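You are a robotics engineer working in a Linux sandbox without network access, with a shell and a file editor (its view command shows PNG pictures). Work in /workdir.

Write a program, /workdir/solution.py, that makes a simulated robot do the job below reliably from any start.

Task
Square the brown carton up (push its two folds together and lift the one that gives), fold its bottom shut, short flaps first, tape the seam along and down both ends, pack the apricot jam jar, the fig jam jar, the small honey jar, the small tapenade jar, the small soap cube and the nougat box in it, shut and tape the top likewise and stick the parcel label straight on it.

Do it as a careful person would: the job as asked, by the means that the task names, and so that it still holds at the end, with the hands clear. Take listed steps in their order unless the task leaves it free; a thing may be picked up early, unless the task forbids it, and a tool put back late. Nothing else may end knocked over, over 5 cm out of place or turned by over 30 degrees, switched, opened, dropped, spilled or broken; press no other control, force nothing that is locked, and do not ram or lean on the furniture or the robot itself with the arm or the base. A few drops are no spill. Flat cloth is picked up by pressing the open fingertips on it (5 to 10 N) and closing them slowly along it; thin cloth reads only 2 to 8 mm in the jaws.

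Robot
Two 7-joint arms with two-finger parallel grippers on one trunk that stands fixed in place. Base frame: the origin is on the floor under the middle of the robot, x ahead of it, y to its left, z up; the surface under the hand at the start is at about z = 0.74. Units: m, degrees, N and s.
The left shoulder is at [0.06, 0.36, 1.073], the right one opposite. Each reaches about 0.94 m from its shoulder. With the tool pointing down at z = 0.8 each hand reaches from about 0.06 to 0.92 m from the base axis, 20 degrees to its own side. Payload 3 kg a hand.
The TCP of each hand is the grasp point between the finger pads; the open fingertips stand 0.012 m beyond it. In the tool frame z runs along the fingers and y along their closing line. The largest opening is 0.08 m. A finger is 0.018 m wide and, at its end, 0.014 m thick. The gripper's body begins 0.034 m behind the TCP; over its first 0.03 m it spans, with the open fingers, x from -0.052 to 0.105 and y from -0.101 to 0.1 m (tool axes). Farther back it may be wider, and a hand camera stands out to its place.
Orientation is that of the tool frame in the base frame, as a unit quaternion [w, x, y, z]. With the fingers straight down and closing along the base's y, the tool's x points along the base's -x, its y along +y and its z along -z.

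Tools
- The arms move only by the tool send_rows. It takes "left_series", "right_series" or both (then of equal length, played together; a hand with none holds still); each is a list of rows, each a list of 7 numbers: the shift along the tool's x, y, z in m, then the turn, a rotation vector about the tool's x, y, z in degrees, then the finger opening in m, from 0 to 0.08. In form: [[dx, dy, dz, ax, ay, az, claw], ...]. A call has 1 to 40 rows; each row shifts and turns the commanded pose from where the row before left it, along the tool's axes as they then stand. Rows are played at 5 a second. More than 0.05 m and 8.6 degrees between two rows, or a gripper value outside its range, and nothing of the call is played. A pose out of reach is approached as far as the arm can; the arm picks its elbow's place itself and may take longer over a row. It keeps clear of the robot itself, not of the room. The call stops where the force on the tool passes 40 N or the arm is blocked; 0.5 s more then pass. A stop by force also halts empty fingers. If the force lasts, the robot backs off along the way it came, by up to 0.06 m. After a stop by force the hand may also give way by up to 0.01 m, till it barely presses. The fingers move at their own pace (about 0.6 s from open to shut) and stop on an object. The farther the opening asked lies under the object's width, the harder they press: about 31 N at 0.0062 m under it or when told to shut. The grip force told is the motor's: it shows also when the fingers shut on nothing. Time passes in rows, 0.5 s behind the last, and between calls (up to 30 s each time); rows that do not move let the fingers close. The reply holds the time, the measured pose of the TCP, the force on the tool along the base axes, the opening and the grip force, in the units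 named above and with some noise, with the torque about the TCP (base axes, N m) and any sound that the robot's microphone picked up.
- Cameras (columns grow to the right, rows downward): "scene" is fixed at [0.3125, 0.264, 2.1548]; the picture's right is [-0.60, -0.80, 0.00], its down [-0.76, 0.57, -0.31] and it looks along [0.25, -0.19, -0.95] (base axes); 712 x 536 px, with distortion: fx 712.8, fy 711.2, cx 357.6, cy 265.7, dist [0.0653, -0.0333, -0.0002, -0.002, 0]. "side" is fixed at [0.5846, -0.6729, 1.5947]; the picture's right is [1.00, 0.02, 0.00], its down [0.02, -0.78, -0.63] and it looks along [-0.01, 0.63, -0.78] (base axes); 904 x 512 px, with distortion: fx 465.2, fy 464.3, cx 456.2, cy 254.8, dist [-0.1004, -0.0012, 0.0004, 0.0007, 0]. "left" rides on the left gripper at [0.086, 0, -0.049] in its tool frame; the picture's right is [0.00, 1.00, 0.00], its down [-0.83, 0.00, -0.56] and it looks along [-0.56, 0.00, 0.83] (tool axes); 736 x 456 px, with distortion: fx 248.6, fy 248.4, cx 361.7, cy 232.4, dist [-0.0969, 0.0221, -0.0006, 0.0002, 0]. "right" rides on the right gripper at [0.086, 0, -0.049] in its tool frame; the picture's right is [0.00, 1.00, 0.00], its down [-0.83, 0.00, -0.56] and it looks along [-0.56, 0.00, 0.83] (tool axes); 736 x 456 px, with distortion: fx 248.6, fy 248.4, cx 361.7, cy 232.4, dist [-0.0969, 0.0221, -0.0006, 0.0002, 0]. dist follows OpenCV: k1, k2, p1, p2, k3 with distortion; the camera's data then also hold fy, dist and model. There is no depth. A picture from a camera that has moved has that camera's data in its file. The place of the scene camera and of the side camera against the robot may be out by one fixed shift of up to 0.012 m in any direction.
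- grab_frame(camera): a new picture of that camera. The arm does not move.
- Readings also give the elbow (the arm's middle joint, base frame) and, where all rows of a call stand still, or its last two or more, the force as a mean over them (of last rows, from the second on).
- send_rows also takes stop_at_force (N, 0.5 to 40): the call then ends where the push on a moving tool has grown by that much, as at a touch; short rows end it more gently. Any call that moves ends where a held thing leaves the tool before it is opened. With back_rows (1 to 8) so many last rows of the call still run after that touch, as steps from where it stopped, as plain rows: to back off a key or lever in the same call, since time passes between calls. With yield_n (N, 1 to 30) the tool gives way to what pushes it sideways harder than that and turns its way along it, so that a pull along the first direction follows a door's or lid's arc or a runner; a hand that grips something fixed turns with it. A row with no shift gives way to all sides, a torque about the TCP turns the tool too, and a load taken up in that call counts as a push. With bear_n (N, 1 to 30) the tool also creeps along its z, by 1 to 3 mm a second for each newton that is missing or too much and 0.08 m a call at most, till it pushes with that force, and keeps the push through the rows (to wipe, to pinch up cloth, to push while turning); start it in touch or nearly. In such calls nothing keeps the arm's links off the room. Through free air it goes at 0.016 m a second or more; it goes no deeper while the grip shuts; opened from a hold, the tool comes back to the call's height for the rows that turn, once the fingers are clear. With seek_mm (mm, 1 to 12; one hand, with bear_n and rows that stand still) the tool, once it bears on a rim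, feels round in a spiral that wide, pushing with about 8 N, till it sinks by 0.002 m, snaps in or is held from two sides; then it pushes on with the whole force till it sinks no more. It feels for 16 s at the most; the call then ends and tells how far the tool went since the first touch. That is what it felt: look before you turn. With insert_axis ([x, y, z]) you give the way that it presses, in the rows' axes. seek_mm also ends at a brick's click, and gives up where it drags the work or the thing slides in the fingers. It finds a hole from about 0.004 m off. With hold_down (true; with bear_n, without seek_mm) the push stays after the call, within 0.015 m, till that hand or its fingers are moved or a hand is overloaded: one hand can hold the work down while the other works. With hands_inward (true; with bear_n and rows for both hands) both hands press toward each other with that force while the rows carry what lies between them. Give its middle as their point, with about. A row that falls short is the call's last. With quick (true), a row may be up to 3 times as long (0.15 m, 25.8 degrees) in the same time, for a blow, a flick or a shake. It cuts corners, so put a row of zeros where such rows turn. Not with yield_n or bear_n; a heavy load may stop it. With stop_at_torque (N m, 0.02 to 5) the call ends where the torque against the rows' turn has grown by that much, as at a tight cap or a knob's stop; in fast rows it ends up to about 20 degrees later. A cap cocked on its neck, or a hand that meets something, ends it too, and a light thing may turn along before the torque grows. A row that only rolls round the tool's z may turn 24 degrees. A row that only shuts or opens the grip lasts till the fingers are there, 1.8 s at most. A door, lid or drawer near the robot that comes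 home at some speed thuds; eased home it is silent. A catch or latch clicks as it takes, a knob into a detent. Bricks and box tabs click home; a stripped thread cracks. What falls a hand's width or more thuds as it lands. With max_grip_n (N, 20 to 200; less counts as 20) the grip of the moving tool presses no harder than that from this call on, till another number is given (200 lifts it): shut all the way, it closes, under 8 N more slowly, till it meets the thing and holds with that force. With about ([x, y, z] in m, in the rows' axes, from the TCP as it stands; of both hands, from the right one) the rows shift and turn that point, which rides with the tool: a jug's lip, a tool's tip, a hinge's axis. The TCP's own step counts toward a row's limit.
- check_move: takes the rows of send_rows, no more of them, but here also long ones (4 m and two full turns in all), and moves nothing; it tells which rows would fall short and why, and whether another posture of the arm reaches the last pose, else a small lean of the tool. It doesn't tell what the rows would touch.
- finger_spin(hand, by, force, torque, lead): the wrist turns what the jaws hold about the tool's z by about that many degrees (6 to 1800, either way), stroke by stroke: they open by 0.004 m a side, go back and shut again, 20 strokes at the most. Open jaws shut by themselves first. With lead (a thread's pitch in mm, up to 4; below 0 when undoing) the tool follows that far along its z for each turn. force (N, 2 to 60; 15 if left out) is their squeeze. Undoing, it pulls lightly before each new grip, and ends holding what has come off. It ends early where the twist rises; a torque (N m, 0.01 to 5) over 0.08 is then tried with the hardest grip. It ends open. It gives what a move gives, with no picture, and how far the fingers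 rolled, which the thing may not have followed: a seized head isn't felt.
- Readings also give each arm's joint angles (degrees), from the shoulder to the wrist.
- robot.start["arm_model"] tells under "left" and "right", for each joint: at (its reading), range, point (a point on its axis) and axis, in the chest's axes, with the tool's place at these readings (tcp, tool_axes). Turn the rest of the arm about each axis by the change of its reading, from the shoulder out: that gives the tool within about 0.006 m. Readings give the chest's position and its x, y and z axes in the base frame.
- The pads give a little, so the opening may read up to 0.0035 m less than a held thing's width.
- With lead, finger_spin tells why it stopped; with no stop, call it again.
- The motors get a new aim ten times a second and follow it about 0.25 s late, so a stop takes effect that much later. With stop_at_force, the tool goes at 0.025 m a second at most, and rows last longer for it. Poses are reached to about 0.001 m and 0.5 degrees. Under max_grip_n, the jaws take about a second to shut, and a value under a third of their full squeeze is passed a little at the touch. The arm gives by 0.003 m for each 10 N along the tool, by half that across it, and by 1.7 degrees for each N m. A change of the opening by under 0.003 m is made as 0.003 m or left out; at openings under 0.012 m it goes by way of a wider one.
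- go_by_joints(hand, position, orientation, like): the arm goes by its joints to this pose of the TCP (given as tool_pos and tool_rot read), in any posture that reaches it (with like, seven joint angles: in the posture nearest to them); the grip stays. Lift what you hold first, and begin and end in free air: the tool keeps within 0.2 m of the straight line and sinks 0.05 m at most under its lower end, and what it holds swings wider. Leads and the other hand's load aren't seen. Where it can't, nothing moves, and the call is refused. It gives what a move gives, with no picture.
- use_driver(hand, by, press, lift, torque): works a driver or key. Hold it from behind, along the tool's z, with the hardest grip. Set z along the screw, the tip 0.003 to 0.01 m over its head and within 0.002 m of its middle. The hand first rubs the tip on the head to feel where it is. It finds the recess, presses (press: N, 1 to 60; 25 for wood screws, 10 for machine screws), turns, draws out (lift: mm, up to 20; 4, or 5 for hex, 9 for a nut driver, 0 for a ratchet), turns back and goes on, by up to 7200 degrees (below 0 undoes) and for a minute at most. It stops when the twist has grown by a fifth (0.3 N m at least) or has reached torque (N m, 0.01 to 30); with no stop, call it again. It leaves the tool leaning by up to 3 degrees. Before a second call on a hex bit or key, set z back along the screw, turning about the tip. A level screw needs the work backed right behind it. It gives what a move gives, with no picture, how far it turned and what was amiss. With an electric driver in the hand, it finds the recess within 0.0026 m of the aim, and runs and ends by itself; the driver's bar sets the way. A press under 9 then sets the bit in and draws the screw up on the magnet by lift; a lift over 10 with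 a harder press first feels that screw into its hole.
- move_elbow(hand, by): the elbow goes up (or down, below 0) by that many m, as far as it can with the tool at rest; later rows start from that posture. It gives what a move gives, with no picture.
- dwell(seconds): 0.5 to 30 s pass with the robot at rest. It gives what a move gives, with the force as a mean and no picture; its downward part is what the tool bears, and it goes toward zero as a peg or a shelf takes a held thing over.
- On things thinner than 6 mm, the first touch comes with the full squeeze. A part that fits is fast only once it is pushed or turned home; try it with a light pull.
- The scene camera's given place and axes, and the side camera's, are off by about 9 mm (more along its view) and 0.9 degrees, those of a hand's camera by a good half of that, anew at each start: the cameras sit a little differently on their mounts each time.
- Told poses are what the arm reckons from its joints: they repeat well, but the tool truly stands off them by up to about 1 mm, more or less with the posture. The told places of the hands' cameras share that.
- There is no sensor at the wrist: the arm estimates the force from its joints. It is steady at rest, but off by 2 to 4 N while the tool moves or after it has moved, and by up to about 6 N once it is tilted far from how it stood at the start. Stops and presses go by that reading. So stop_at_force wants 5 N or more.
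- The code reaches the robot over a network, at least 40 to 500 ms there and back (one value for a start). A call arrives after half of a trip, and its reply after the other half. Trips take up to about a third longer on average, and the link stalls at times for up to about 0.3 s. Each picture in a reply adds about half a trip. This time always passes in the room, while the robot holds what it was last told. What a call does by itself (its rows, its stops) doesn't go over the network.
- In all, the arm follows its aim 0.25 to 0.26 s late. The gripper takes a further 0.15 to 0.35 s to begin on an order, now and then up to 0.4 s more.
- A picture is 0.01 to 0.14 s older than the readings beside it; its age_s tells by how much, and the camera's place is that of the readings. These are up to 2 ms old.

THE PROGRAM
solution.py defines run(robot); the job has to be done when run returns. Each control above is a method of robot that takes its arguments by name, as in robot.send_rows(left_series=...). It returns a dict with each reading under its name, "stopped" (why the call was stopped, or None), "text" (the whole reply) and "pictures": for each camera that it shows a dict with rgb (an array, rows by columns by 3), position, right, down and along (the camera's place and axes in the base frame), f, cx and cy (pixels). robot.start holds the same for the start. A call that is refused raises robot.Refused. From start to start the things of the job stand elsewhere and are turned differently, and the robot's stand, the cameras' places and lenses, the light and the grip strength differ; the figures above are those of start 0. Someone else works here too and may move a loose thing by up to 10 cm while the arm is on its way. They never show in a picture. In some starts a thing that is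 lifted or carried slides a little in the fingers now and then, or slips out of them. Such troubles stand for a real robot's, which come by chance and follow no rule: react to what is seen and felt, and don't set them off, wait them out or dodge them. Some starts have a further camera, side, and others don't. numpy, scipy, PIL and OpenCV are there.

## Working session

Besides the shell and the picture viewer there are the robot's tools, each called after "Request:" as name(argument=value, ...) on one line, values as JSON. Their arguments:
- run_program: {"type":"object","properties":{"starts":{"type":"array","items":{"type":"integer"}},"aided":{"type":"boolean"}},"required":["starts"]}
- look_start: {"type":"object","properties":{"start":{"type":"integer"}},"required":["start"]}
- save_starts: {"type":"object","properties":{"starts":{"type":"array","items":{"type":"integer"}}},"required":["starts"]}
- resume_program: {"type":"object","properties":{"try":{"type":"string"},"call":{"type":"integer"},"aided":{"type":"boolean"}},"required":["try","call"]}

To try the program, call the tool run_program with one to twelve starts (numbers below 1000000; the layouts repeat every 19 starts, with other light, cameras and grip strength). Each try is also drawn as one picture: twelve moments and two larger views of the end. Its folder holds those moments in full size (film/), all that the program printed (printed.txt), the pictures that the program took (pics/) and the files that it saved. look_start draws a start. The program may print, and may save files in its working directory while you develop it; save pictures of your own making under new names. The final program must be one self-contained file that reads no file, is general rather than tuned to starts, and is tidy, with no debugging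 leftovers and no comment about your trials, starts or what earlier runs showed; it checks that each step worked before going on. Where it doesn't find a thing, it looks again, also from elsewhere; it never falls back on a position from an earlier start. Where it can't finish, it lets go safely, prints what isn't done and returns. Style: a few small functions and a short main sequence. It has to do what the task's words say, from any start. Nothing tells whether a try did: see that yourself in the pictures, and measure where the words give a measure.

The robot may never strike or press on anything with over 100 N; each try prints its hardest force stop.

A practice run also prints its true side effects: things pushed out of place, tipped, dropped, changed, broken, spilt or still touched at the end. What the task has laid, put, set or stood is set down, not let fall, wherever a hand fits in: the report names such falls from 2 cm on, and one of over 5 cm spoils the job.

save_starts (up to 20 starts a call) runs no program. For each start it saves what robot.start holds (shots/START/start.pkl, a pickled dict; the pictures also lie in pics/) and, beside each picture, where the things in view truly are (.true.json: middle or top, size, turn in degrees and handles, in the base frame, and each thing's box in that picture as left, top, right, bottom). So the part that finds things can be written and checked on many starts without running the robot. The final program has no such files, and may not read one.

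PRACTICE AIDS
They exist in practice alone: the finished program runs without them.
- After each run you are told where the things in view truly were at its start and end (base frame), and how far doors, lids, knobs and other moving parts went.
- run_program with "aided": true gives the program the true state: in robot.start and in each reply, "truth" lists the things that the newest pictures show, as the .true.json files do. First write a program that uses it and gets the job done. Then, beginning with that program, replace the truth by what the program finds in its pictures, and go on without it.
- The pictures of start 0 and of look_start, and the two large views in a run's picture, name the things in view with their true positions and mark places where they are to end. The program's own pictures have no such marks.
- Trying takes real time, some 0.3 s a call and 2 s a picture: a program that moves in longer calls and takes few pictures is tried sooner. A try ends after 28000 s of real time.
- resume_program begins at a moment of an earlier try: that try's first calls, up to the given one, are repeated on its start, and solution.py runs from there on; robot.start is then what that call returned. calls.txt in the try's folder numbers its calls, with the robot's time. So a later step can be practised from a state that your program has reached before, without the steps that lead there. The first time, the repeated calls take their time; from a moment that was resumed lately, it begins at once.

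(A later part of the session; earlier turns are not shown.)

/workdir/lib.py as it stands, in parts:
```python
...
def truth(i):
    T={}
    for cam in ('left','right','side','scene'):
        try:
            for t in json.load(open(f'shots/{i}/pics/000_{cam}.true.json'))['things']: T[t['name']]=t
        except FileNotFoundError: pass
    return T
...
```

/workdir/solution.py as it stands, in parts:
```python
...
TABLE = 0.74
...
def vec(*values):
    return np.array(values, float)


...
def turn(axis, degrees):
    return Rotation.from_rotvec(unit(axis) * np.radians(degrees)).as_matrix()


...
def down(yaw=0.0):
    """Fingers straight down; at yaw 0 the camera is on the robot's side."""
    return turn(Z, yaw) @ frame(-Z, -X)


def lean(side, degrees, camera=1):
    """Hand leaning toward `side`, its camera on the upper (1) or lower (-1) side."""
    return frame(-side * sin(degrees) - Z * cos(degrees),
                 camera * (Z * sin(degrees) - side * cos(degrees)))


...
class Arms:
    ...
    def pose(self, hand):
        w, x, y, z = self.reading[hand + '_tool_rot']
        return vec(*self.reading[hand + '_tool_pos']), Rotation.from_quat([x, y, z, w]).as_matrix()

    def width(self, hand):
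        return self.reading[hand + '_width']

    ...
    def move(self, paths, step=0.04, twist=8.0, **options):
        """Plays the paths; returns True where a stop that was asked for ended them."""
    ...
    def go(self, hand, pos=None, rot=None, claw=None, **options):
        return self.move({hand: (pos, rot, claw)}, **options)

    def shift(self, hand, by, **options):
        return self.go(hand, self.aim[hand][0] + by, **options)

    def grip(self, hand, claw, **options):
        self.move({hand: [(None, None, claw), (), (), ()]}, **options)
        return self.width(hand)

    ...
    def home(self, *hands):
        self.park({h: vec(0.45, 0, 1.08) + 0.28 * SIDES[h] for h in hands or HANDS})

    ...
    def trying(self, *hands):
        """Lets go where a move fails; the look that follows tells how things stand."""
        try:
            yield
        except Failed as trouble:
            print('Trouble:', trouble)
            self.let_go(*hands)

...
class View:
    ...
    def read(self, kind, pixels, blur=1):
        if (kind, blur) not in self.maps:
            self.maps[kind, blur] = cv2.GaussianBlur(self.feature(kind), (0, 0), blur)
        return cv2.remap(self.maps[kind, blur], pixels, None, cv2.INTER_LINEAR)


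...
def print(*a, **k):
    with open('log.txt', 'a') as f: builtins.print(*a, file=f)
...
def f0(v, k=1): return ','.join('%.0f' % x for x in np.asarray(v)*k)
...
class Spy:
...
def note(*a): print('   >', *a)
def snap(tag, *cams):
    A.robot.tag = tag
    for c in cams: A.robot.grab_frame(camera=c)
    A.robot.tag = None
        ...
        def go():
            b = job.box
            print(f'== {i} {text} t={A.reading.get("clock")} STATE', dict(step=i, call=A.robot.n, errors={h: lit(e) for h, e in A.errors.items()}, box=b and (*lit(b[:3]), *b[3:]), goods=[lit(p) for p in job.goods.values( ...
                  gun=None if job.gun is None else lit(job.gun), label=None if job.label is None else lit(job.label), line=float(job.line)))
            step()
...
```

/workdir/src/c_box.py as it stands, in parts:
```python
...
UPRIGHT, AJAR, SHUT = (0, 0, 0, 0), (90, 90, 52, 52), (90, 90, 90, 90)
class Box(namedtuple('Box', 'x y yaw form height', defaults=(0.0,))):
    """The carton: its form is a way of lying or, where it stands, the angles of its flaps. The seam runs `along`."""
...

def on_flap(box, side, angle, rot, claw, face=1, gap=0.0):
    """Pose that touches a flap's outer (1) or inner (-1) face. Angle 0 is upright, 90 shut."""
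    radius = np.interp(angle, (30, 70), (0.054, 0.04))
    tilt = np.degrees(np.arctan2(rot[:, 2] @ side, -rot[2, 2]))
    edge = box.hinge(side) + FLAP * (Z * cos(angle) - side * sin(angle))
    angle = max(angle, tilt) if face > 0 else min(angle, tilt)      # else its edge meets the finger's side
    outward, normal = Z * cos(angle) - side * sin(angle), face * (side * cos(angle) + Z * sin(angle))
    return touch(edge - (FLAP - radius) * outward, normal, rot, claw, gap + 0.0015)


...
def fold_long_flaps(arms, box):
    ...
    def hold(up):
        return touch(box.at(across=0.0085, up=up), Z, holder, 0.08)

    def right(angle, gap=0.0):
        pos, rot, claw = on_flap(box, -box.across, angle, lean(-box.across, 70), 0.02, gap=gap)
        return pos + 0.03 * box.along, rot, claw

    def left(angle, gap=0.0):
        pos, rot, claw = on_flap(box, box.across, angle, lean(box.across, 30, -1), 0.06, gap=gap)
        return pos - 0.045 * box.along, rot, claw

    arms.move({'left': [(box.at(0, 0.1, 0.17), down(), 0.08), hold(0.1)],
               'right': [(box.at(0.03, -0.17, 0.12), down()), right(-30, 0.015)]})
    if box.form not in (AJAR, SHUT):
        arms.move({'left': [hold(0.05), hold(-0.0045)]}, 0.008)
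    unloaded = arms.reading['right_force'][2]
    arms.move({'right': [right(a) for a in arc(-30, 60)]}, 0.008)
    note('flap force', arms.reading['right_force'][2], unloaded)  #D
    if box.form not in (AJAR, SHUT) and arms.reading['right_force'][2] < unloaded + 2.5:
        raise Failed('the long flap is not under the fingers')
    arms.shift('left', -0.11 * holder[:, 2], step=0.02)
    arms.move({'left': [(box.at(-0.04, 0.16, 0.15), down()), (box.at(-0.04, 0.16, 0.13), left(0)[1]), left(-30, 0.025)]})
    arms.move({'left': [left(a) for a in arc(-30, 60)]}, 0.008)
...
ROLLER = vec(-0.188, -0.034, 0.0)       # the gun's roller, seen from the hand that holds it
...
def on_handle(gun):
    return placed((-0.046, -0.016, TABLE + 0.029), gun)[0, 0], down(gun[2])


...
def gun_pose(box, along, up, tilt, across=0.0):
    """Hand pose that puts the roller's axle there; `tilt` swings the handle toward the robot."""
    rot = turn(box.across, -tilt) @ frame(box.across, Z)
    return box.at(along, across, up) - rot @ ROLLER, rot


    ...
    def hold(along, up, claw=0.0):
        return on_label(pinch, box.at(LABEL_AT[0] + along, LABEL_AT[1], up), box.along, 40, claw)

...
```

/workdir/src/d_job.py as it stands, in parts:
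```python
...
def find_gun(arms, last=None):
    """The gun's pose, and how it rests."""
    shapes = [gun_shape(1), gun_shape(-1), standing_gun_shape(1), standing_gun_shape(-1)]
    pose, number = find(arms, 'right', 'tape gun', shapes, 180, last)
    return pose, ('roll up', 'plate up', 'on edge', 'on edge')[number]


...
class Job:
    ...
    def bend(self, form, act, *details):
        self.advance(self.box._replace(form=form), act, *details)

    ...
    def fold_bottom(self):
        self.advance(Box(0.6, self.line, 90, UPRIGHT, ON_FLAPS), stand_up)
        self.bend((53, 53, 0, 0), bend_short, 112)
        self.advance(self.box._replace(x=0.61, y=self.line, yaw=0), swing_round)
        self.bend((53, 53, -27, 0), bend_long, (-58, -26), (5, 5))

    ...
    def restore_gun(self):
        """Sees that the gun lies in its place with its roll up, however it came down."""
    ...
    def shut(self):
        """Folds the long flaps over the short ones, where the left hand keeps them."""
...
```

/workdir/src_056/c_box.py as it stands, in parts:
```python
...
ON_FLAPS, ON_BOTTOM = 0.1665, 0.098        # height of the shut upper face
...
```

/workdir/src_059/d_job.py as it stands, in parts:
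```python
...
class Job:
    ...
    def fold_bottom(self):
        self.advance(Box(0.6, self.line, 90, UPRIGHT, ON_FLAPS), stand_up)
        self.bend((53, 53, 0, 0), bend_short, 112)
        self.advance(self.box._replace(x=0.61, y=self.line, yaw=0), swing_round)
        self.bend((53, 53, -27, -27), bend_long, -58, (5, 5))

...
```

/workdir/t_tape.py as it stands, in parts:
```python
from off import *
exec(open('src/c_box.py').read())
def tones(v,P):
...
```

```bash
cd /workdir; cp -r src src_062; python - <<'E'
p='src/c_box.py'; s=open(p).read()
s=s.replace('''def on_flap(box, side, angle, rot, claw, face=1, gap=0.0):
    """Pose that touches a flap's outer (1) or inner (-1) face. Angle 0 is upright, 90 shut."""
    radius = np.interp(angle, (30, 70), (0.054, 0.04))
''','''def on_flap(box, side, angle, rot, claw, face=1, gap=0.0, lever=0.054):
    """Pose that touches a flap's outer (1) or inner (-1) face. Angle 0 is upright, 90 shut."""
    radius = np.interp(angle, (30, 70), (lever, 0.04))
''')
s=s.replace("lean(-box.across, 70), 0.02, gap=gap)","lean(-box.across, 70), 0.02, gap=gap, lever=0.066)")
s=s.replace("[hold(0.05), hold(-0.0045)]","[hold(0.05), hold(-0.008)]")
open(p,'w').write(s)
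p='src/d_job.py'; s=open(p).read()
s=s.replace("self.bend((53, 53, -27, 0), bend_long, (-58, -26), (5, 5))","self.bend((53, 53, -27, -27), bend_long, -58, (5, 5))")
open(p,'w').write(s)
E
cat > e.py <<'E'
STATE=None
CALL0=0
LABS=[[0.62, -0.454, -9.0], [0.74, -0.507, 3.0], [0.714, -0.402, 3.0], [0.689, -0.509, -2.0], [0.67, -0.513, 1.0], [0.733, -0.415, 2.0], [0.653, -0.568, 17.0], [0.714, -0.51, 0.0], [0.689, -0.404, -7.0], [0.612, -0.463, 7.0], [0.637, -0.414, 8.0], [0.674, -0.517, 12.0], [0.636, -0.512, 7.0], [0.64, -0.364, 14.0], [0.715, -0.356, -17.0], [0.6, -0.363, 4.0], [0.598, -0.456, -10.0], [0.664, -0.419, 15.0], [0.659, -0.562, 6.0]]
def layout():
    c=A.robot.all['parcel label']['centre']; return int(np.argmin([np.hypot(c[0]-l[0],c[1]-l[1]) for l in LABS]))
def inhand(tag):
    snap(tag,'right'); t=A.robot.truth.get('green tape gun'); p,R=A.pose('right')
    if not t: return note(tag,'no truth')
    c,h=(vec(*t['centre'])-p)@R,(vec(*t['handles'][0])-p)@R
    note(tag,'centre',f0(c,1e3),'handle',f0(h,1e3),'droop %.1f'%np.degrees(np.arctan2(c[2]-h[2],h[0]-c[0])),'grip',A.reading['right_grasp_force'],A.width('right'))
def old_rising(box, gun):
    grasp, rot = on_handle(gun)
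    spin = Rotation.from_matrix(gun_pose(box, 0, 0, -10)[1] @ rot.T).as_rotvec()
    noses = np.linspace(grasp + rot @ ROLLER + 0.035 * Z, (0.66, min(gun[1], box.y - 0.19), TABLE + 0.07), 7)
    rots = Rotation.from_rotvec(np.linspace(0 * spin, spin, 7)).as_matrix() @ rot
    return [(nose - r @ ROLLER, r) for nose, r in zip(noses, rots)]
def experiment(job, steps):
    arms=job.arms; k=layout()
    def flaps():
        if k in (0,8): job.bend=lambda form,act,*d,b=job.bend: b((53,53,-27,0),act,(-58,-26),(5,5)) if act is bend_long else b(form,act,*d)
    def guns():
        arms.home(); home=find_gun(arms)[0]; box=Box(0.61,home[1]+0.27,0,SHUT,ON_FLAPS)
        for name,path,opt,tilt in (('old',old_rising,{},0),('new',gun_rising,{},0),('new200',gun_rising,dict(max_grip_n=200),0),('tilt8',gun_rising,{},8),('tilt12',gun_rising,{},12),('tilt16',gun_rising,{},16)):
            print('==',name); job.gun=gun=find_gun(arms,home)[0]; grasp,rot=on_handle(gun); T=turn(Y,-tilt); rot=rot@T
            with arms.trying('right'):
                arms.move({'right':[(grasp+0.1*Z,rot,0.055),(grasp+0.03*Z,)]}); arms.go('right',grasp,step=0.003,stop_at_force=8)
                note('short',arms.aim['right'][0][2]-grasp[2]); arms.grip('right',0.0,**opt); inhand(name+'_grip')
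                p=[(a,b@T) for a,b in path(box,gun)]
                arms.move({'right':p},0.02,5); inhand(name+'_up')
                arms.move({'right':p[::-1]},0.02,5); inhand(name+'_back')
                arms.go('right',grasp,step=0.004,stop_at_force=8); arms.grip('right',0.05); arms.shift('right',0.1*Z)
            job.gun=home; job.restore_gun()
    return [('flaps',flaps)]+steps[:3]+[('shut',job.shut)] if k in (0,1,8,11) else [('guns',guns)]
E
./B; python -c "
exec(open('solution.py').read()); import builtins; builtins.print((down()@turn(Y,-10)).round(2))"
```

```text
[[-0.98  0.    0.17]
 [ 0.    1.    0.  ]
 [-0.17  0.   -0.98]]
```

Request:
run_program(starts=[59,61,67,62,57,58,65], aided=true)

```text
start 59: the program ran to its end; ended at 238 s after 83 calls; force stops 0; side effects: none; picture: runs/063_start59/film.png
truly, at the start (base frame, m): brown carton middle [0.615, 0.085, 0.741], turned -81.0 degrees; apricot jam jar middle [0.788, 0.381, 0.774], turned -174.0 degrees; brown carton inside top [0.573, 0.078, 0.813], turned -81.0 degrees; fig jam jar middle [0.707, 0.372, 0.774], turned -174.0 degrees; small honey jar middle [0.798, 0.296, 0.774], turned -174.0 degrees; small tapenade jar middle [0.717, 0.287, 0.774], turned -174.0 degrees; small soap cube middle [0.779, 0.465, 0.767], turned -174.0 degrees; nougat box middle [0.697, 0.456, 0.765], turned -174.0 degrees; parcel label middle [0.715, -0.402, 0.815], turned -87.0 degrees; brown carton back bottom flap middle [0.556, -0.066, 0.75], turned to 0.0 degrees (shut 90.0, open 0.0); brown carton front bottom flap middle [0.533, 0.072, 0.741], turned to 0.0 degrees (shut 90.0, open 0.0); brown carton left bottom flap middle [0.531, 0.102, 0.747], turned to 0.0 degrees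 (shut 90.0, open 0.0); brown carton back wall middle [0.637, -0.053, 0.75], turned to 178.0 degrees (shut 90.0, open 0.0); goods tray middle [0.748, 0.376, 0.748], turned -174.0 degrees; brown carton left wall middle [0.61, 0.115, 0.747], turned to 2.0 degrees (shut 90.0, open 0.0); brown carton back top flap middle [0.719, -0.039, 0.75], turned to 0.0 degrees (shut 90.0, open 0.0)
truly, at the end (base frame, m): brown carton middle [0.615, 0.085, 0.741], turned -81.0 degrees; apricot jam jar middle [0.788, 0.381, 0.774], turned -174.0 degrees; brown carton inside top [0.573, 0.078, 0.813], turned -81.0 degrees; fig jam jar middle [0.707, 0.372, 0.774], turned -174.0 degrees; small honey jar middle [0.798, 0.296, 0.774], turned -174.0 degrees; small tapenade jar middle [0.717, 0.287, 0.774], turned -174.0 degrees; small soap cube middle [0.779, 0.465, 0.767], turned -174.0 degrees; nougat box middle [0.697, 0.456, 0.765], turned -174.0 degrees; parcel label middle [0.715, -0.402, 0.815], turned -87.0 degrees; green tape gun middle [0.68, -0.237, 0.769], turned 9.0 degrees; label feeder middle [0.741, -0.401, 0.777], turned -87.0 degrees; brown carton right wall middle [0.642, -0.083, 0.744], turned to 2.0 degrees (shut 90.0, open 0.0); brown carton right bottom flap middle [0.564, -0.095, 0.744], turned to -0.0 degrees (shut 90.0, open 0.0); brown carton back wall middle [0.637, -0.053, 0.75], turned to 178.0 degrees (shut 90.0, open 0.0); brown carton back bottom flap middle [0.556, -0.066, 0.75], turned to 0.0 degrees (shut 90.0, open 0.0); brown carton back top flap middle [0.719, -0.039, 0.75], turned to 0.0 degrees (shut 90.0, open 0.0)
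truly, parts that move: brown carton back bottom flap turns from 90 (shut) to 0 (open) degrees: 0 at the start, 0 to 0 on the way, 0 at the end; brown carton front bottom flap turns from 90 (shut) to 0 (open) degrees: 0 at the start, 0 to 0 on the way, 0 at the end; brown carton left bottom flap turns from 90 (shut) to 0 (open) degrees: 0 at the start, 0 to 0 on the way, 0 at the end; brown carton back wall turns from 90 (shut) to 0 (open) degrees: 178 at the start, 178 to 178 on the way, 178 at the end; brown carton left wall turns from 90 (shut) to 0 (open) degrees: 2 at the start, 2 to 2 on the way, 2 at the end; brown carton back top flap turns from 90 (shut) to 0 (open) degrees: 0 at the start, 0 to 0 on the way, 0 at the end; brown carton left top flap turns from 90 (shut) to 0 (open) degrees: 0 at the start, 0 to 0 on the way, 0 at the end; brown carton right bottom flap turns from 90 (shut) to 0 (open) degrees: -0 at the start, -0 to -0 on the way, -0 at the end

start 61: the program ran to its end; ended at 273 s after 92 calls; force stops 0; side effects: none; picture: runs/063_start61/film.png
truly, at the start (base frame, m): brown carton middle [0.647, 0.027, 0.741], turned -119.0 degrees; apricot jam jar middle [0.744, 0.284, 0.774], turned 93.0 degrees; brown carton inside top [0.61, 0.047, 0.813], turned -119.0 degrees; fig jam jar middle [0.74, 0.366, 0.774], turned 93.0 degrees; small honey jar middle [0.659, 0.279, 0.774], turned 93.0 degrees; small tapenade jar middle [0.655, 0.361, 0.774], turned 93.0 degrees; small soap cube middle [0.829, 0.289, 0.767], turned 93.0 degrees; nougat box middle [0.825, 0.371, 0.765], turned 93.0 degrees; parcel label middle [0.67, -0.513, 0.815], turned -89.0 degrees; brown carton back top flap middle [0.653, -0.135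, 0.75], turned to 0.0 degrees (shut 90.0, open 0.0); brown carton back wall middle [0.58, -0.096, 0.75], turned to 178.0 degrees (shut 90.0, open 0.0); brown carton right bottom flap middle [0.496, -0.084, 0.744], turned to -0.0 degrees (shut 90.0, open 0.0); brown carton back bottom flap middle [0.507, -0.056, 0.75], turned to 0.0 degrees (shut 90.0, open 0.0); green tape gun middle [0.674, -0.336, 0.769], turned -4.0 degrees; brown carton front top flap middle [0.72, -0.012, 0.741], turned to 0.0 degrees (shut 90.0, open 0.0); brown carton left top flap middle [0.731, 0.016, 0.747], turned to 0.0 degrees (shut 90.0, open 0.0)
truly, at the end (base frame, m): brown carton middle [0.647, 0.027, 0.741], turned -119.0 degrees; apricot jam jar middle [0.744, 0.284, 0.774], turned 93.0 degrees; brown carton inside top [0.61, 0.047, 0.813], turned -119.0 degrees; fig jam jar middle [0.74, 0.366, 0.774], turned 93.0 degrees; small honey jar middle [0.659, 0.279, 0.774], turned 93.0 degrees; small tapenade jar middle [0.655, 0.361, 0.774], turned 93.0 degrees; small soap cube middle [0.829, 0.289, 0.767], turned 93.0 degrees; nougat box middle [0.825, 0.371, 0.765], turned 93.0 degrees; parcel label middle [0.67, -0.513, 0.815], turned -89.0 degrees; green tape gun middle [0.674, -0.336, 0.769], turned -4.0 degrees; label feeder middle [0.696, -0.513, 0.777], turned -89.0 degrees; brown carton right top flap middle [0.635, -0.16, 0.744], turned to -0.0 degrees (shut 90.0, open 0.0); brown carton back top flap middle [0.653, -0.135, 0.75], turned to 0.0 degrees (shut 90.0, open 0.0); brown carton right wall middle [0.566, -0.122, 0.744], turned to 2.0 degrees (shut 90.0, open 0.0); brown carton back wall middle [0.58, -0.096, 0.75], turned to 178.0 degrees (shut 90.0, open 0.0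); carton leaflet middle [0.972, -0.288, 0.873], turned -98.0 degrees
truly, parts that move: brown carton back top flap turns from 90 (shut) to 0 (open) degrees: 0 at the start, 0 to 0 on the way, 0 at the end; brown carton back wall turns from 90 (shut) to 0 (open) degrees: 178 at the start, 178 to 178 on the way, 178 at the end; brown carton right bottom flap turns from 90 (shut) to 0 (open) degrees: -0 at the start, -0 to -0 on the way, -0 at the end; brown carton back bottom flap turns from 90 (shut) to 0 (open) degrees: 0 at the start, 0 to 0 on the way, 0 at the end; brown carton front top flap turns from 90 (shut) to 0 (open) degrees: 0 at the start, 0 to 0 on the way, 0 at the end; brown carton left top flap turns from 90 (shut) to 0 (open) degrees: 0 at the start, 0 to 0 on the way, 0 at the end; brown carton left bottom flap turns from 90 (shut) to 0 (open) degrees: 0 at the start, 0 to 0 on the way, 0 at the end; brown carton front bottom flap turns from 90 (shut) to 0 (open) degrees: 0 at the start, 0 to 0 on the way, 0 at the end

start 67: the program ran to its end; ended at 287 s after 94 calls; force stops 0; side effects: none; picture: runs/063_start67/film.png
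truly, at the start (base frame, m): brown carton middle [0.607, 0.088, 0.741], turned -99.0 degrees; apricot jam jar middle [0.74, 0.41, 0.774], turned -137.0 degrees; brown carton inside top [0.566, 0.094, 0.813], turned -99.0 degrees; fig jam jar middle [0.68, 0.355, 0.774], turned -137.0 degrees; small honey jar middle [0.798, 0.348, 0.774], turned -137.0 degrees; small tapenade jar middle [0.737, 0.292, 0.774], turned -137.0 degrees; small soap cube middle [0.683, 0.473, 0.767], turned -137.0 degrees; nougat box middle [0.622, 0.417, 0.765], turned -137.0 degrees; parcel label middle [0.636, -0.415, 0.815], turned -82.0 degrees; brown carton back top flap middle [0.667, -0.064, 0.75], turned to 0.0 degrees (shut 90.0, open 0.0); brown carton back wall middle [0.585, -0.051, 0.75], turned to 178.0 degrees (shut 90.0, open 0.0); brown carton right wall middle [0.58, -0.081, 0.744], turned to 2.0 degrees (shut 90.0, open 0.0); brown carton front top flap middle [0.689, 0.074, 0.741], turned to 0.0 degrees (shut 90.0, open 0.0); green tape gun middle [0.609, -0.227, 0.769], turned -9.0 degrees; brown carton left top flap middle [0.69, 0.105, 0.747], turned to 0.0 degrees (shut 90.0, open 0.0); brown carton back bottom flap middle [0.503, -0.038, 0.75], turned to 0.0 degrees (shut 90.0, open 0.0)
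truly, at the end (base frame, m): brown carton middle [0.607, 0.088, 0.741], turned -99.0 degrees; apricot jam jar middle [0.74, 0.41, 0.774], turned -137.0 degrees; brown carton inside top [0.565, 0.094, 0.813], turned -99.0 degrees; fig jam jar middle [0.68, 0.355, 0.774], turned -137.0 degrees; small honey jar middle [0.798, 0.348, 0.774], turned -137.0 degrees; small tapenade jar middle [0.737, 0.292, 0.774], turned -137.0 degrees; small soap cube middle [0.683, 0.473, 0.767], turned -137.0 degrees; nougat box middle [0.622, 0.417, 0.765], turned -137.0 degrees; parcel label middle [0.636, -0.415, 0.815], turned -82.0 degrees; green tape gun middle [0.612, -0.22, 0.769], turned -7.0 degrees; brown carton right wall middle [0.58, -0.08, 0.744], turned to 2.0 degrees (shut 90.0, open 0.0); label feeder middle [0.662, -0.411, 0.777], turned -82.0 degrees; brown carton back wall middle [0.585, -0.051, 0.75], turned to 178.0 degrees (shut 90.0, open 0.0); brown carton back top flap middle [0.667, -0.064, 0.75], turned to 0.0 degrees (shut 90.0, open 0.0); brown carton right bottom flap middle [0.502, -0.068, 0.744], turned to -0.0 degrees (shut 90.0, open 0.0); brown carton back bottom flap middle [0.503, -0.038, 0.75], turned to 0.0 degrees (shut 90.0, open 0.0)
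truly, parts that move: brown carton back top flap turns from 90 (shut) to 0 (open) degrees: 0 at the start, 0 to 0 on the way, 0 at the end; brown carton back wall turns from 90 (shut) to 0 (open) degrees: 178 at the start, 178 to 178 on the way, 178 at the end; brown carton right wall turns from 90 (shut) to 0 (open) degrees: 2 at the start, 2 to 2 on the way, 2 at the end; brown carton front top flap turns from 90 (shut) to 0 (open) degrees: 0 at the start, 0 to 0 on the way, 0 at the end; brown carton left top flap turns from 90 (shut) to 0 (open) degrees: 0 at the start, 0 to 0 on the way, 0 at the end; brown carton back bottom flap turns from 90 (shut) to 0 (open) degrees: 0 at the start, 0 to 0 on the way, 0 at the end; brown carton left bottom flap turns from 90 (shut) to 0 (open) degrees: 0 at the start, 0 to 0 on the way, 0 at the end; brown carton front bottom flap turns from 90 (shut) to 0 (open) degrees: 0 at the start, 0 to 0 on the way, 0 at the end

start 62: the program ran to its end; ended at 277 s after 94 calls; force stops 0; side effects: none; picture: runs/063_start62/film.png
truly, at the start (base frame, m): brown carton middle [0.607, 0.107, 0.741], turned -69.0 degrees; apricot jam jar middle [0.794, 0.37, 0.774], turned 91.0 degrees; brown carton inside top [0.568, 0.092, 0.813], turned -69.0 degrees; fig jam jar middle [0.792, 0.452, 0.774], turned 91.0 degrees; small honey jar middle [0.709, 0.368, 0.774], turned 91.0 degrees; small tapenade jar middle [0.707, 0.45, 0.774], turned 91.0 degrees; small soap cube middle [0.879, 0.372, 0.767], turned 91.0 degrees; nougat box middle [0.877, 0.454, 0.765], turned 91.0 degrees; parcel label middle [0.733, -0.415, 0.815], turned -88.0 degrees; brown carton back bottom flap middle [0.579, -0.053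, 0.75], turned to 0.0 degrees (shut 90.0, open 0.0); brown carton right bottom flap middle [0.593, -0.08, 0.744], turned to -0.0 degrees (shut 90.0, open 0.0); brown carton front bottom flap middle [0.53, 0.078, 0.741], turned to 0.0 degrees (shut 90.0, open 0.0); brown carton back wall middle [0.657, -0.024, 0.75], turned to 178.0 degrees (shut 90.0, open 0.0); brown carton left bottom flap middle [0.522, 0.107, 0.747], turned to 0.0 degrees (shut 90.0, open 0.0); brown carton right wall middle [0.667, -0.052, 0.744], turned to 2.0 degrees (shut 90.0, open 0.0); brown carton left wall middle [0.597, 0.135, 0.747], turned to 2.0 degrees (shut 90.0, open 0.0)
truly, at the end (base frame, m): brown carton middle [0.607, 0.107, 0.741], turned -69.0 degrees; apricot jam jar middle [0.794, 0.37, 0.774], turned 91.0 degrees; brown carton inside top [0.568, 0.092, 0.813], turned -69.0 degrees; fig jam jar middle [0.792, 0.452, 0.774], turned 91.0 degrees; small honey jar middle [0.709, 0.368, 0.774], turned 91.0 degrees; small tapenade jar middle [0.707, 0.45, 0.774], turned 91.0 degrees; small soap cube middle [0.879, 0.372, 0.767], turned 91.0 degrees; nougat box middle [0.877, 0.454, 0.765], turned 91.0 degrees; parcel label middle [0.733, -0.415, 0.815], turned -88.0 degrees; green tape gun middle [0.649, -0.27, 0.769], turned 4.0 degrees; label feeder middle [0.759, -0.414, 0.777], turned -88.0 degrees; brown carton right bottom flap middle [0.593, -0.08, 0.744], turned to -0.0 degrees (shut 90.0, open 0.0); brown carton back bottom flap middle [0.579, -0.053, 0.75], turned to 0.0 degrees (shut 90.0, open 0.0); brown carton right wall middle [0.667, -0.052, 0.744], turned to 2.0 degrees (shut 90.0, open 0.0); brown carton back wall middle [0.657, -0.024, 0.75], turned to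 178.0 degrees (shut 90.0, open 0.0); brown carton back top flap middle [0.734, 0.005, 0.75], turned to 0.0 degrees (shut 90.0, open 0.0)
truly, parts that move: brown carton back bottom flap turns from 90 (shut) to 0 (open) degrees: 0 at the start, 0 to 0 on the way, 0 at the end; brown carton right bottom flap turns from 90 (shut) to 0 (open) degrees: -0 at the start, -0 to -0 on the way, -0 at the end; brown carton front bottom flap turns from 90 (shut) to 0 (open) degrees: 0 at the start, 0 to 0 on the way, 0 at the end; brown carton back wall turns from 90 (shut) to 0 (open) degrees: 178 at the start, 178 to 178 on the way, 178 at the end; brown carton left bottom flap turns from 90 (shut) to 0 (open) degrees: 0 at the start, 0 to 0 on the way, 0 at the end; brown carton right wall turns from 90 (shut) to 0 (open) degrees: 2 at the start, 2 to 2 on the way, 2 at the end; brown carton left wall turns from 90 (shut) to 0 (open) degrees: 2 at the start, 2 to 2 on the way, 2 at the end; brown carton left top flap turns from 90 (shut) to 0 (open) degrees: 0 at the start, 0 to 0 on the way, 0 at the end

start 57: the program ran to its end; ended at 235 s after 90 calls; force stops 0; side effects: pc carton back bottom is still touched; pc carton front bottom is still touched; picture: runs/063_start57/film.png
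truly, at the start (base frame, m): brown carton middle [0.552, 0.057, 0.741], turned -55.0 degrees; apricot jam jar middle [0.734, 0.365, 0.774], turned -134.0 degrees; brown carton inside top [0.517, 0.033, 0.813], turned -55.0 degrees; fig jam jar middle [0.677, 0.305, 0.774], turned -134.0 degrees; small honey jar middle [0.796, 0.306, 0.774], turned -134.0 degrees; small tapenade jar middle [0.739, 0.247, 0.774], turned -134.0 degrees; small soap cube middle [0.673, 0.423, 0.767], turned -134.0 degrees; nougat box middle [0.616, 0.364, 0.765], turned -134.0 degrees; parcel label middle [0.62, -0.454, 0.815], turned -99.0 degrees; brown carton front bottom flap middle [0.484, 0.009, 0.741], turned to 0.0 degrees (shut 90.0, open 0.0); brown carton left bottom flap middle [0.469, 0.036, 0.747], turned to 0.0 degrees (shut 90.0, open 0.0); brown carton back bottom flap middle [0.564, -0.105, 0.75], turned to 0.0 degrees (shut 90.0, open 0.0); brown carton left wall middle [0.534, 0.081, 0.747], turned to 2.0 degrees (shut 90.0, open 0.0); brown carton right bottom flap middle [0.584, -0.128, 0.744], turned to -0.0 degrees (shut 90.0, open 0.0); brown carton back wall middle [0.632, -0.058, 0.75], turned to 178.0 degrees (shut 90.0, open 0.0); brown carton left top flap middle [0.599, 0.127, 0.747], turned to 0.0 degrees (shut 90.0, open 0.0)
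truly, at the end (base frame, m): brown carton middle [0.625, 0.056, 0.858], turned 177.0 degrees; apricot jam jar middle [0.734, 0.365, 0.774], turned -134.0 degrees; brown carton inside top [0.621, -0.016, 0.9], turned 177.0 degrees; fig jam jar middle [0.677, 0.305, 0.774], turned -134.0 degrees; small honey jar middle [0.796, 0.306, 0.774], turned -134.0 degrees; small tapenade jar middle [0.739, 0.247, 0.774], turned -134.0 degrees; small soap cube middle [0.673, 0.423, 0.767], turned -134.0 degrees; nougat box middle [0.616, 0.364, 0.765], turned -134.0 degrees; parcel label middle [0.62, -0.454, 0.815], turned -99.0 degrees; brown carton right bottom flap middle [0.554, -0.013, 0.902], turned to 89.7 degrees (shut 90.0, open 0.0); brown carton front bottom flap middle [0.623, 0.02, 0.905], turned to 89.9 degrees (shut 90.0, open 0.0); brown carton back bottom flap middle [0.618, -0.052, 0.905], turned to 90.0 degrees (shut 90.0, open 0.0); brown carton right wall middle [0.519, -0.011, 0.858], turned to 89.3 degrees (shut 90.0, open 0.0); brown carton back wall middle [0.616, -0.087, 0.858], turned to 90.7 degrees (shut 90.0, open 0.0); brown carton left bottom flap middle [0.686, -0.019, 0.902], turned to 89.7 degrees (shut 90.0, open 0.0); brown carton right top flap middle [0.519, -0.01, 0.778], turned to -0.0 degrees (shut 90.0, open 0.0)
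truly, parts that move: brown carton front bottom flap turns from 90 (shut) to 0 (open) degrees: 0 at the start, -56.3 to 89.9 on the way, 89.9 at the end; brown carton left bottom flap turns from 90 (shut) to 0 (open) degrees: 0 at the start, 0 to 102.7 on the way, 89.7 at the end; brown carton back bottom flap turns from 90 (shut) to 0 (open) degrees: 0 at the start, -24.5 to 90 on the way, 90 at the end; brown carton left wall turns from 90 (shut) to 0 (open) degrees: 2 at the start, 2 to 134.4 on the way, 89.3 at the end; brown carton right bottom flap turns from 90 (shut) to 0 (open) degrees: -0 at the start, -0 to 102.7 on the way, 89.7 at the end; brown carton back wall turns from 90 (shut) to 0 (open) degrees: 178 at the start, 45.6 to 178 on the way, 90.7 at the end; brown carton left top flap turns from 90 (shut) to 0 (open) degrees: 0 at the start, 0 to 0 on the way, 0 at the end; brown carton front top flap turns from 90 (shut) to 0 (open) degrees: 0 at the start, 0 to 0.2 on the way, 0.2 at the end

start 58: the program ran to its end; ended at 139 s after 72 calls; force stops 1, the hardest at 40 N; side effects: none; picture: runs/063_start58/film.png
truly, at the start (base frame, m): brown carton middle [0.616, -0.018, 0.741], turned -71.0 degrees; apricot jam jar middle [0.778, 0.273, 0.774], turned -89.0 degrees; brown carton inside top [0.576, -0.032, 0.813], turned -71.0 degrees; fig jam jar middle [0.779, 0.191, 0.774], turned -89.0 degrees; small honey jar middle [0.863, 0.274, 0.774], turned -89.0 degrees; small tapenade jar middle [0.864, 0.192, 0.774], turned -89.0 degrees; small soap cube middle [0.693, 0.272, 0.767], turned -89.0 degrees; nougat box middle [0.694, 0.19, 0.765], turned -89.0 degrees; parcel label middle [0.74, -0.506, 0.815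], turned -87.0 degrees; brown carton back bottom flap middle [0.582, -0.177, 0.75], turned to 0.0 degrees (shut 90.0, open 0.0); brown carton right bottom flap middle [0.595, -0.205, 0.744], turned to -0.0 degrees (shut 90.0, open 0.0); brown carton back wall middle [0.66, -0.151, 0.75], turned to 178.0 degrees (shut 90.0, open 0.0); brown carton front bottom flap middle [0.537, -0.045, 0.741], turned to 0.0 degrees (shut 90.0, open 0.0); brown carton left bottom flap middle [0.531, -0.015, 0.747], turned to 0.0 degrees (shut 90.0, open 0.0); green tape gun middle [0.665, -0.318, 0.769], turned 1.0 degrees; brown carton left wall middle [0.606, 0.01, 0.747], turned to 2.0 degrees (shut 90.0, open 0.0)
truly, at the end (base frame, m): apricot jam jar middle [0.778, 0.273, 0.774], turned -89.0 degrees; brown carton inside top [0.496, -0.015, 0.813], turned -87.0 degrees; fig jam jar middle [0.779, 0.191, 0.774], turned -89.0 degrees; small honey jar middle [0.863, 0.274, 0.774], turned -89.0 degrees; small tapenade jar middle [0.864, 0.192, 0.774], turned -89.0 degrees; small soap cube middle [0.693, 0.272, 0.767], turned -89.0 degrees; nougat box middle [0.694, 0.19, 0.765], turned -89.0 degrees; parcel label middle [0.74, -0.506, 0.815], turned -87.0 degrees; brown carton back top flap middle [0.628, -0.145, 0.777], turned to -0.0 degrees (shut 90.0, open 0.0); brown carton back wall middle [0.545, -0.149, 0.777], turned to 166.6 degrees (shut 90.0, open 0.0); brown carton left top flap middle [0.616, 0.023, 0.761], turned to -0.0 degrees (shut 90.0, open 0.0); green tape gun middle [0.665, -0.318, 0.769], turned 1.0 degrees; brown carton left wall middle [0.537, 0.02, 0.761], turned to 13.4 degrees (shut 90.0, open 0.0); brown carton back bottom flap middle [0.462, -0.153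, 0.777], turned to -0.0 degrees (shut 90.0, open 0.0)
truly, parts that move: brown carton back bottom flap turns from 90 (shut) to 0 (open) degrees: 0 at the start, 0 to 0 on the way, -0 at the end; brown carton right bottom flap turns from 90 (shut) to 0 (open) degrees: -0 at the start, -0 to 1 on the way, 1 at the end; brown carton back wall turns from 90 (shut) to 0 (open) degrees: 178 at the start, 129.2 to 178 on the way, 166.6 at the end; brown carton front bottom flap turns from 90 (shut) to 0 (open) degrees: 0 at the start, 0 to 0.4 on the way, 0.4 at the end; brown carton left bottom flap turns from 90 (shut) to 0 (open) degrees: 0 at the start, 0 to 0.1 on the way, 0.1 at the end; brown carton left wall turns from 90 (shut) to 0 (open) degrees: 2 at the start, 2 to 50.8 on the way, 13.4 at the end; brown carton back top flap turns from 90 (shut) to 0 (open) degrees: 0 at the start, 0 to 0 on the way, -0 at the end; brown carton right top flap turns from 90 (shut) to 0 (open) degrees: -0 at the start, -0 to 1 on the way, 1 at the end

start 65: the program ran to its end; ended at 252 s after 97 calls; force stops 0; side effects: pc carton back bottom is still touched; pc carton front bottom is still touched; picture: runs/063_start65/film.png
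truly, at the start (base frame, m): apricot jam jar middle [0.632, 0.468, 0.774], turned -106.0 degrees; brown carton inside top [0.646, 0.152, 0.813], turned -126.0 degrees; fig jam jar middle [0.61, 0.389, 0.774], turned -106.0 degrees; small honey jar middle [0.714, 0.445, 0.774], turned -106.0 degrees; small tapenade jar middle [0.692, 0.366, 0.774], turned -106.0 degrees; small soap cube middle [0.55, 0.491, 0.767], turned -106.0 degrees; nougat box middle [0.528, 0.412, 0.765], turned -106.0 degrees; parcel label middle [0.689, -0.404, 0.815], turned -97.0 degrees; brown carton right bottom flap middle [0.516, 0.036, 0.744], turned to -0.0 degrees (shut 90.0, open 0.0); brown carton right wall middle [0.581, -0.011, 0.744], turned to 2.0 degrees (shut 90.0, open 0.0); brown carton back bottom flap middle [0.531, 0.062, 0.75], turned to 0.0 degrees (shut 90.0, open 0.0); brown carton back wall middle [0.598, 0.014, 0.75], turned to 178.0 degrees (shut 90.0, open 0.0); brown carton right top flap middle [0.645, -0.057, 0.744], turned to -0.0 degrees (shut 90.0, open 0.0); brown carton back top flap middle [0.665, -0.035, 0.75], turned to 0.0 degrees (shut 90.0, open 0.0); green tape gun middle [0.635, -0.243, 0.769], turned 4.0 degrees; brown carton front bottom flap middle [0.613, 0.176, 0.741], turned to 0.0 degrees (shut 90.0, open 0.0)
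truly, at the end (base frame, m): brown carton middle [0.613, 0.056, 0.858], turned 178.0 degrees; apricot jam jar middle [0.632, 0.468, 0.774], turned -106.0 degrees; brown carton inside top [0.61, -0.016, 0.9], turned 178.0 degrees; fig jam jar middle [0.61, 0.389, 0.774], turned -106.0 degrees; small honey jar middle [0.714, 0.445, 0.774], turned -106.0 degrees; small tapenade jar middle [0.692, 0.366, 0.774], turned -106.0 degrees; small soap cube middle [0.55, 0.491, 0.767], turned -106.0 degrees; nougat box middle [0.528, 0.412, 0.765], turned -106.0 degrees; parcel label middle [0.689, -0.404, 0.815], turned -97.0 degrees; brown carton right bottom flap middle [0.543, -0.013, 0.902], turned to 89.7 degrees (shut 90.0, open 0.0); brown carton front bottom flap middle [0.611, 0.02, 0.905], turned to 90.0 degrees (shut 90.0, open 0.0); brown carton back bottom flap middle [0.607, -0.052, 0.905], turned to 90.0 degrees (shut 90.0, open 0.0); brown carton right wall middle [0.508, -0.011, 0.858], turned to 89.6 degrees (shut 90.0, open 0.0); brown carton back wall middle [0.606, -0.087, 0.858], turned to 90.4 degrees (shut 90.0, open 0.0); brown carton left bottom flap middle [0.675, -0.018, 0.902], turned to 89.7 degrees (shut 90.0, open 0.0); brown carton left wall middle [0.711, -0.02, 0.858], turned to 89.6 degrees (shut 90.0, open 0.0)
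truly, parts that move: brown carton right bottom flap turns from 90 (shut) to 0 (open) degrees: -0 at the start, -0 to 102.6 on the way, 89.7 at the end; brown carton right wall turns from 90 (shut) to 0 (open) degrees: 2 at the start, 2 to 133.8 on the way, 89.6 at the end; brown carton back bottom flap turns from 90 (shut) to 0 (open) degrees: 0 at the start, -23.3 to 90.3 on the way, 90 at the end; brown carton back wall turns from 90 (shut) to 0 (open) degrees: 178 at the start, 46.2 to 178 on the way, 90.4 at the end; brown carton right top flap turns from 90 (shut) to 0 (open) degrees: -0 at the start, -0 to -0 on the way, 0 at the end; brown carton back top flap turns from 90 (shut) to 0 (open) degrees: 0 at the start, 0 to 1.6 on the way, 1.6 at the end; brown carton front bottom flap turns from 90 (shut) to 0 (open) degrees: 0 at the start, -56.8 to 90 on the way, 90 at the end; brown carton left bottom flap turns from 90 (shut) to 0 (open) degrees: 0 at the start, 0 to 102.5 on the way, 89.7 at the end
```

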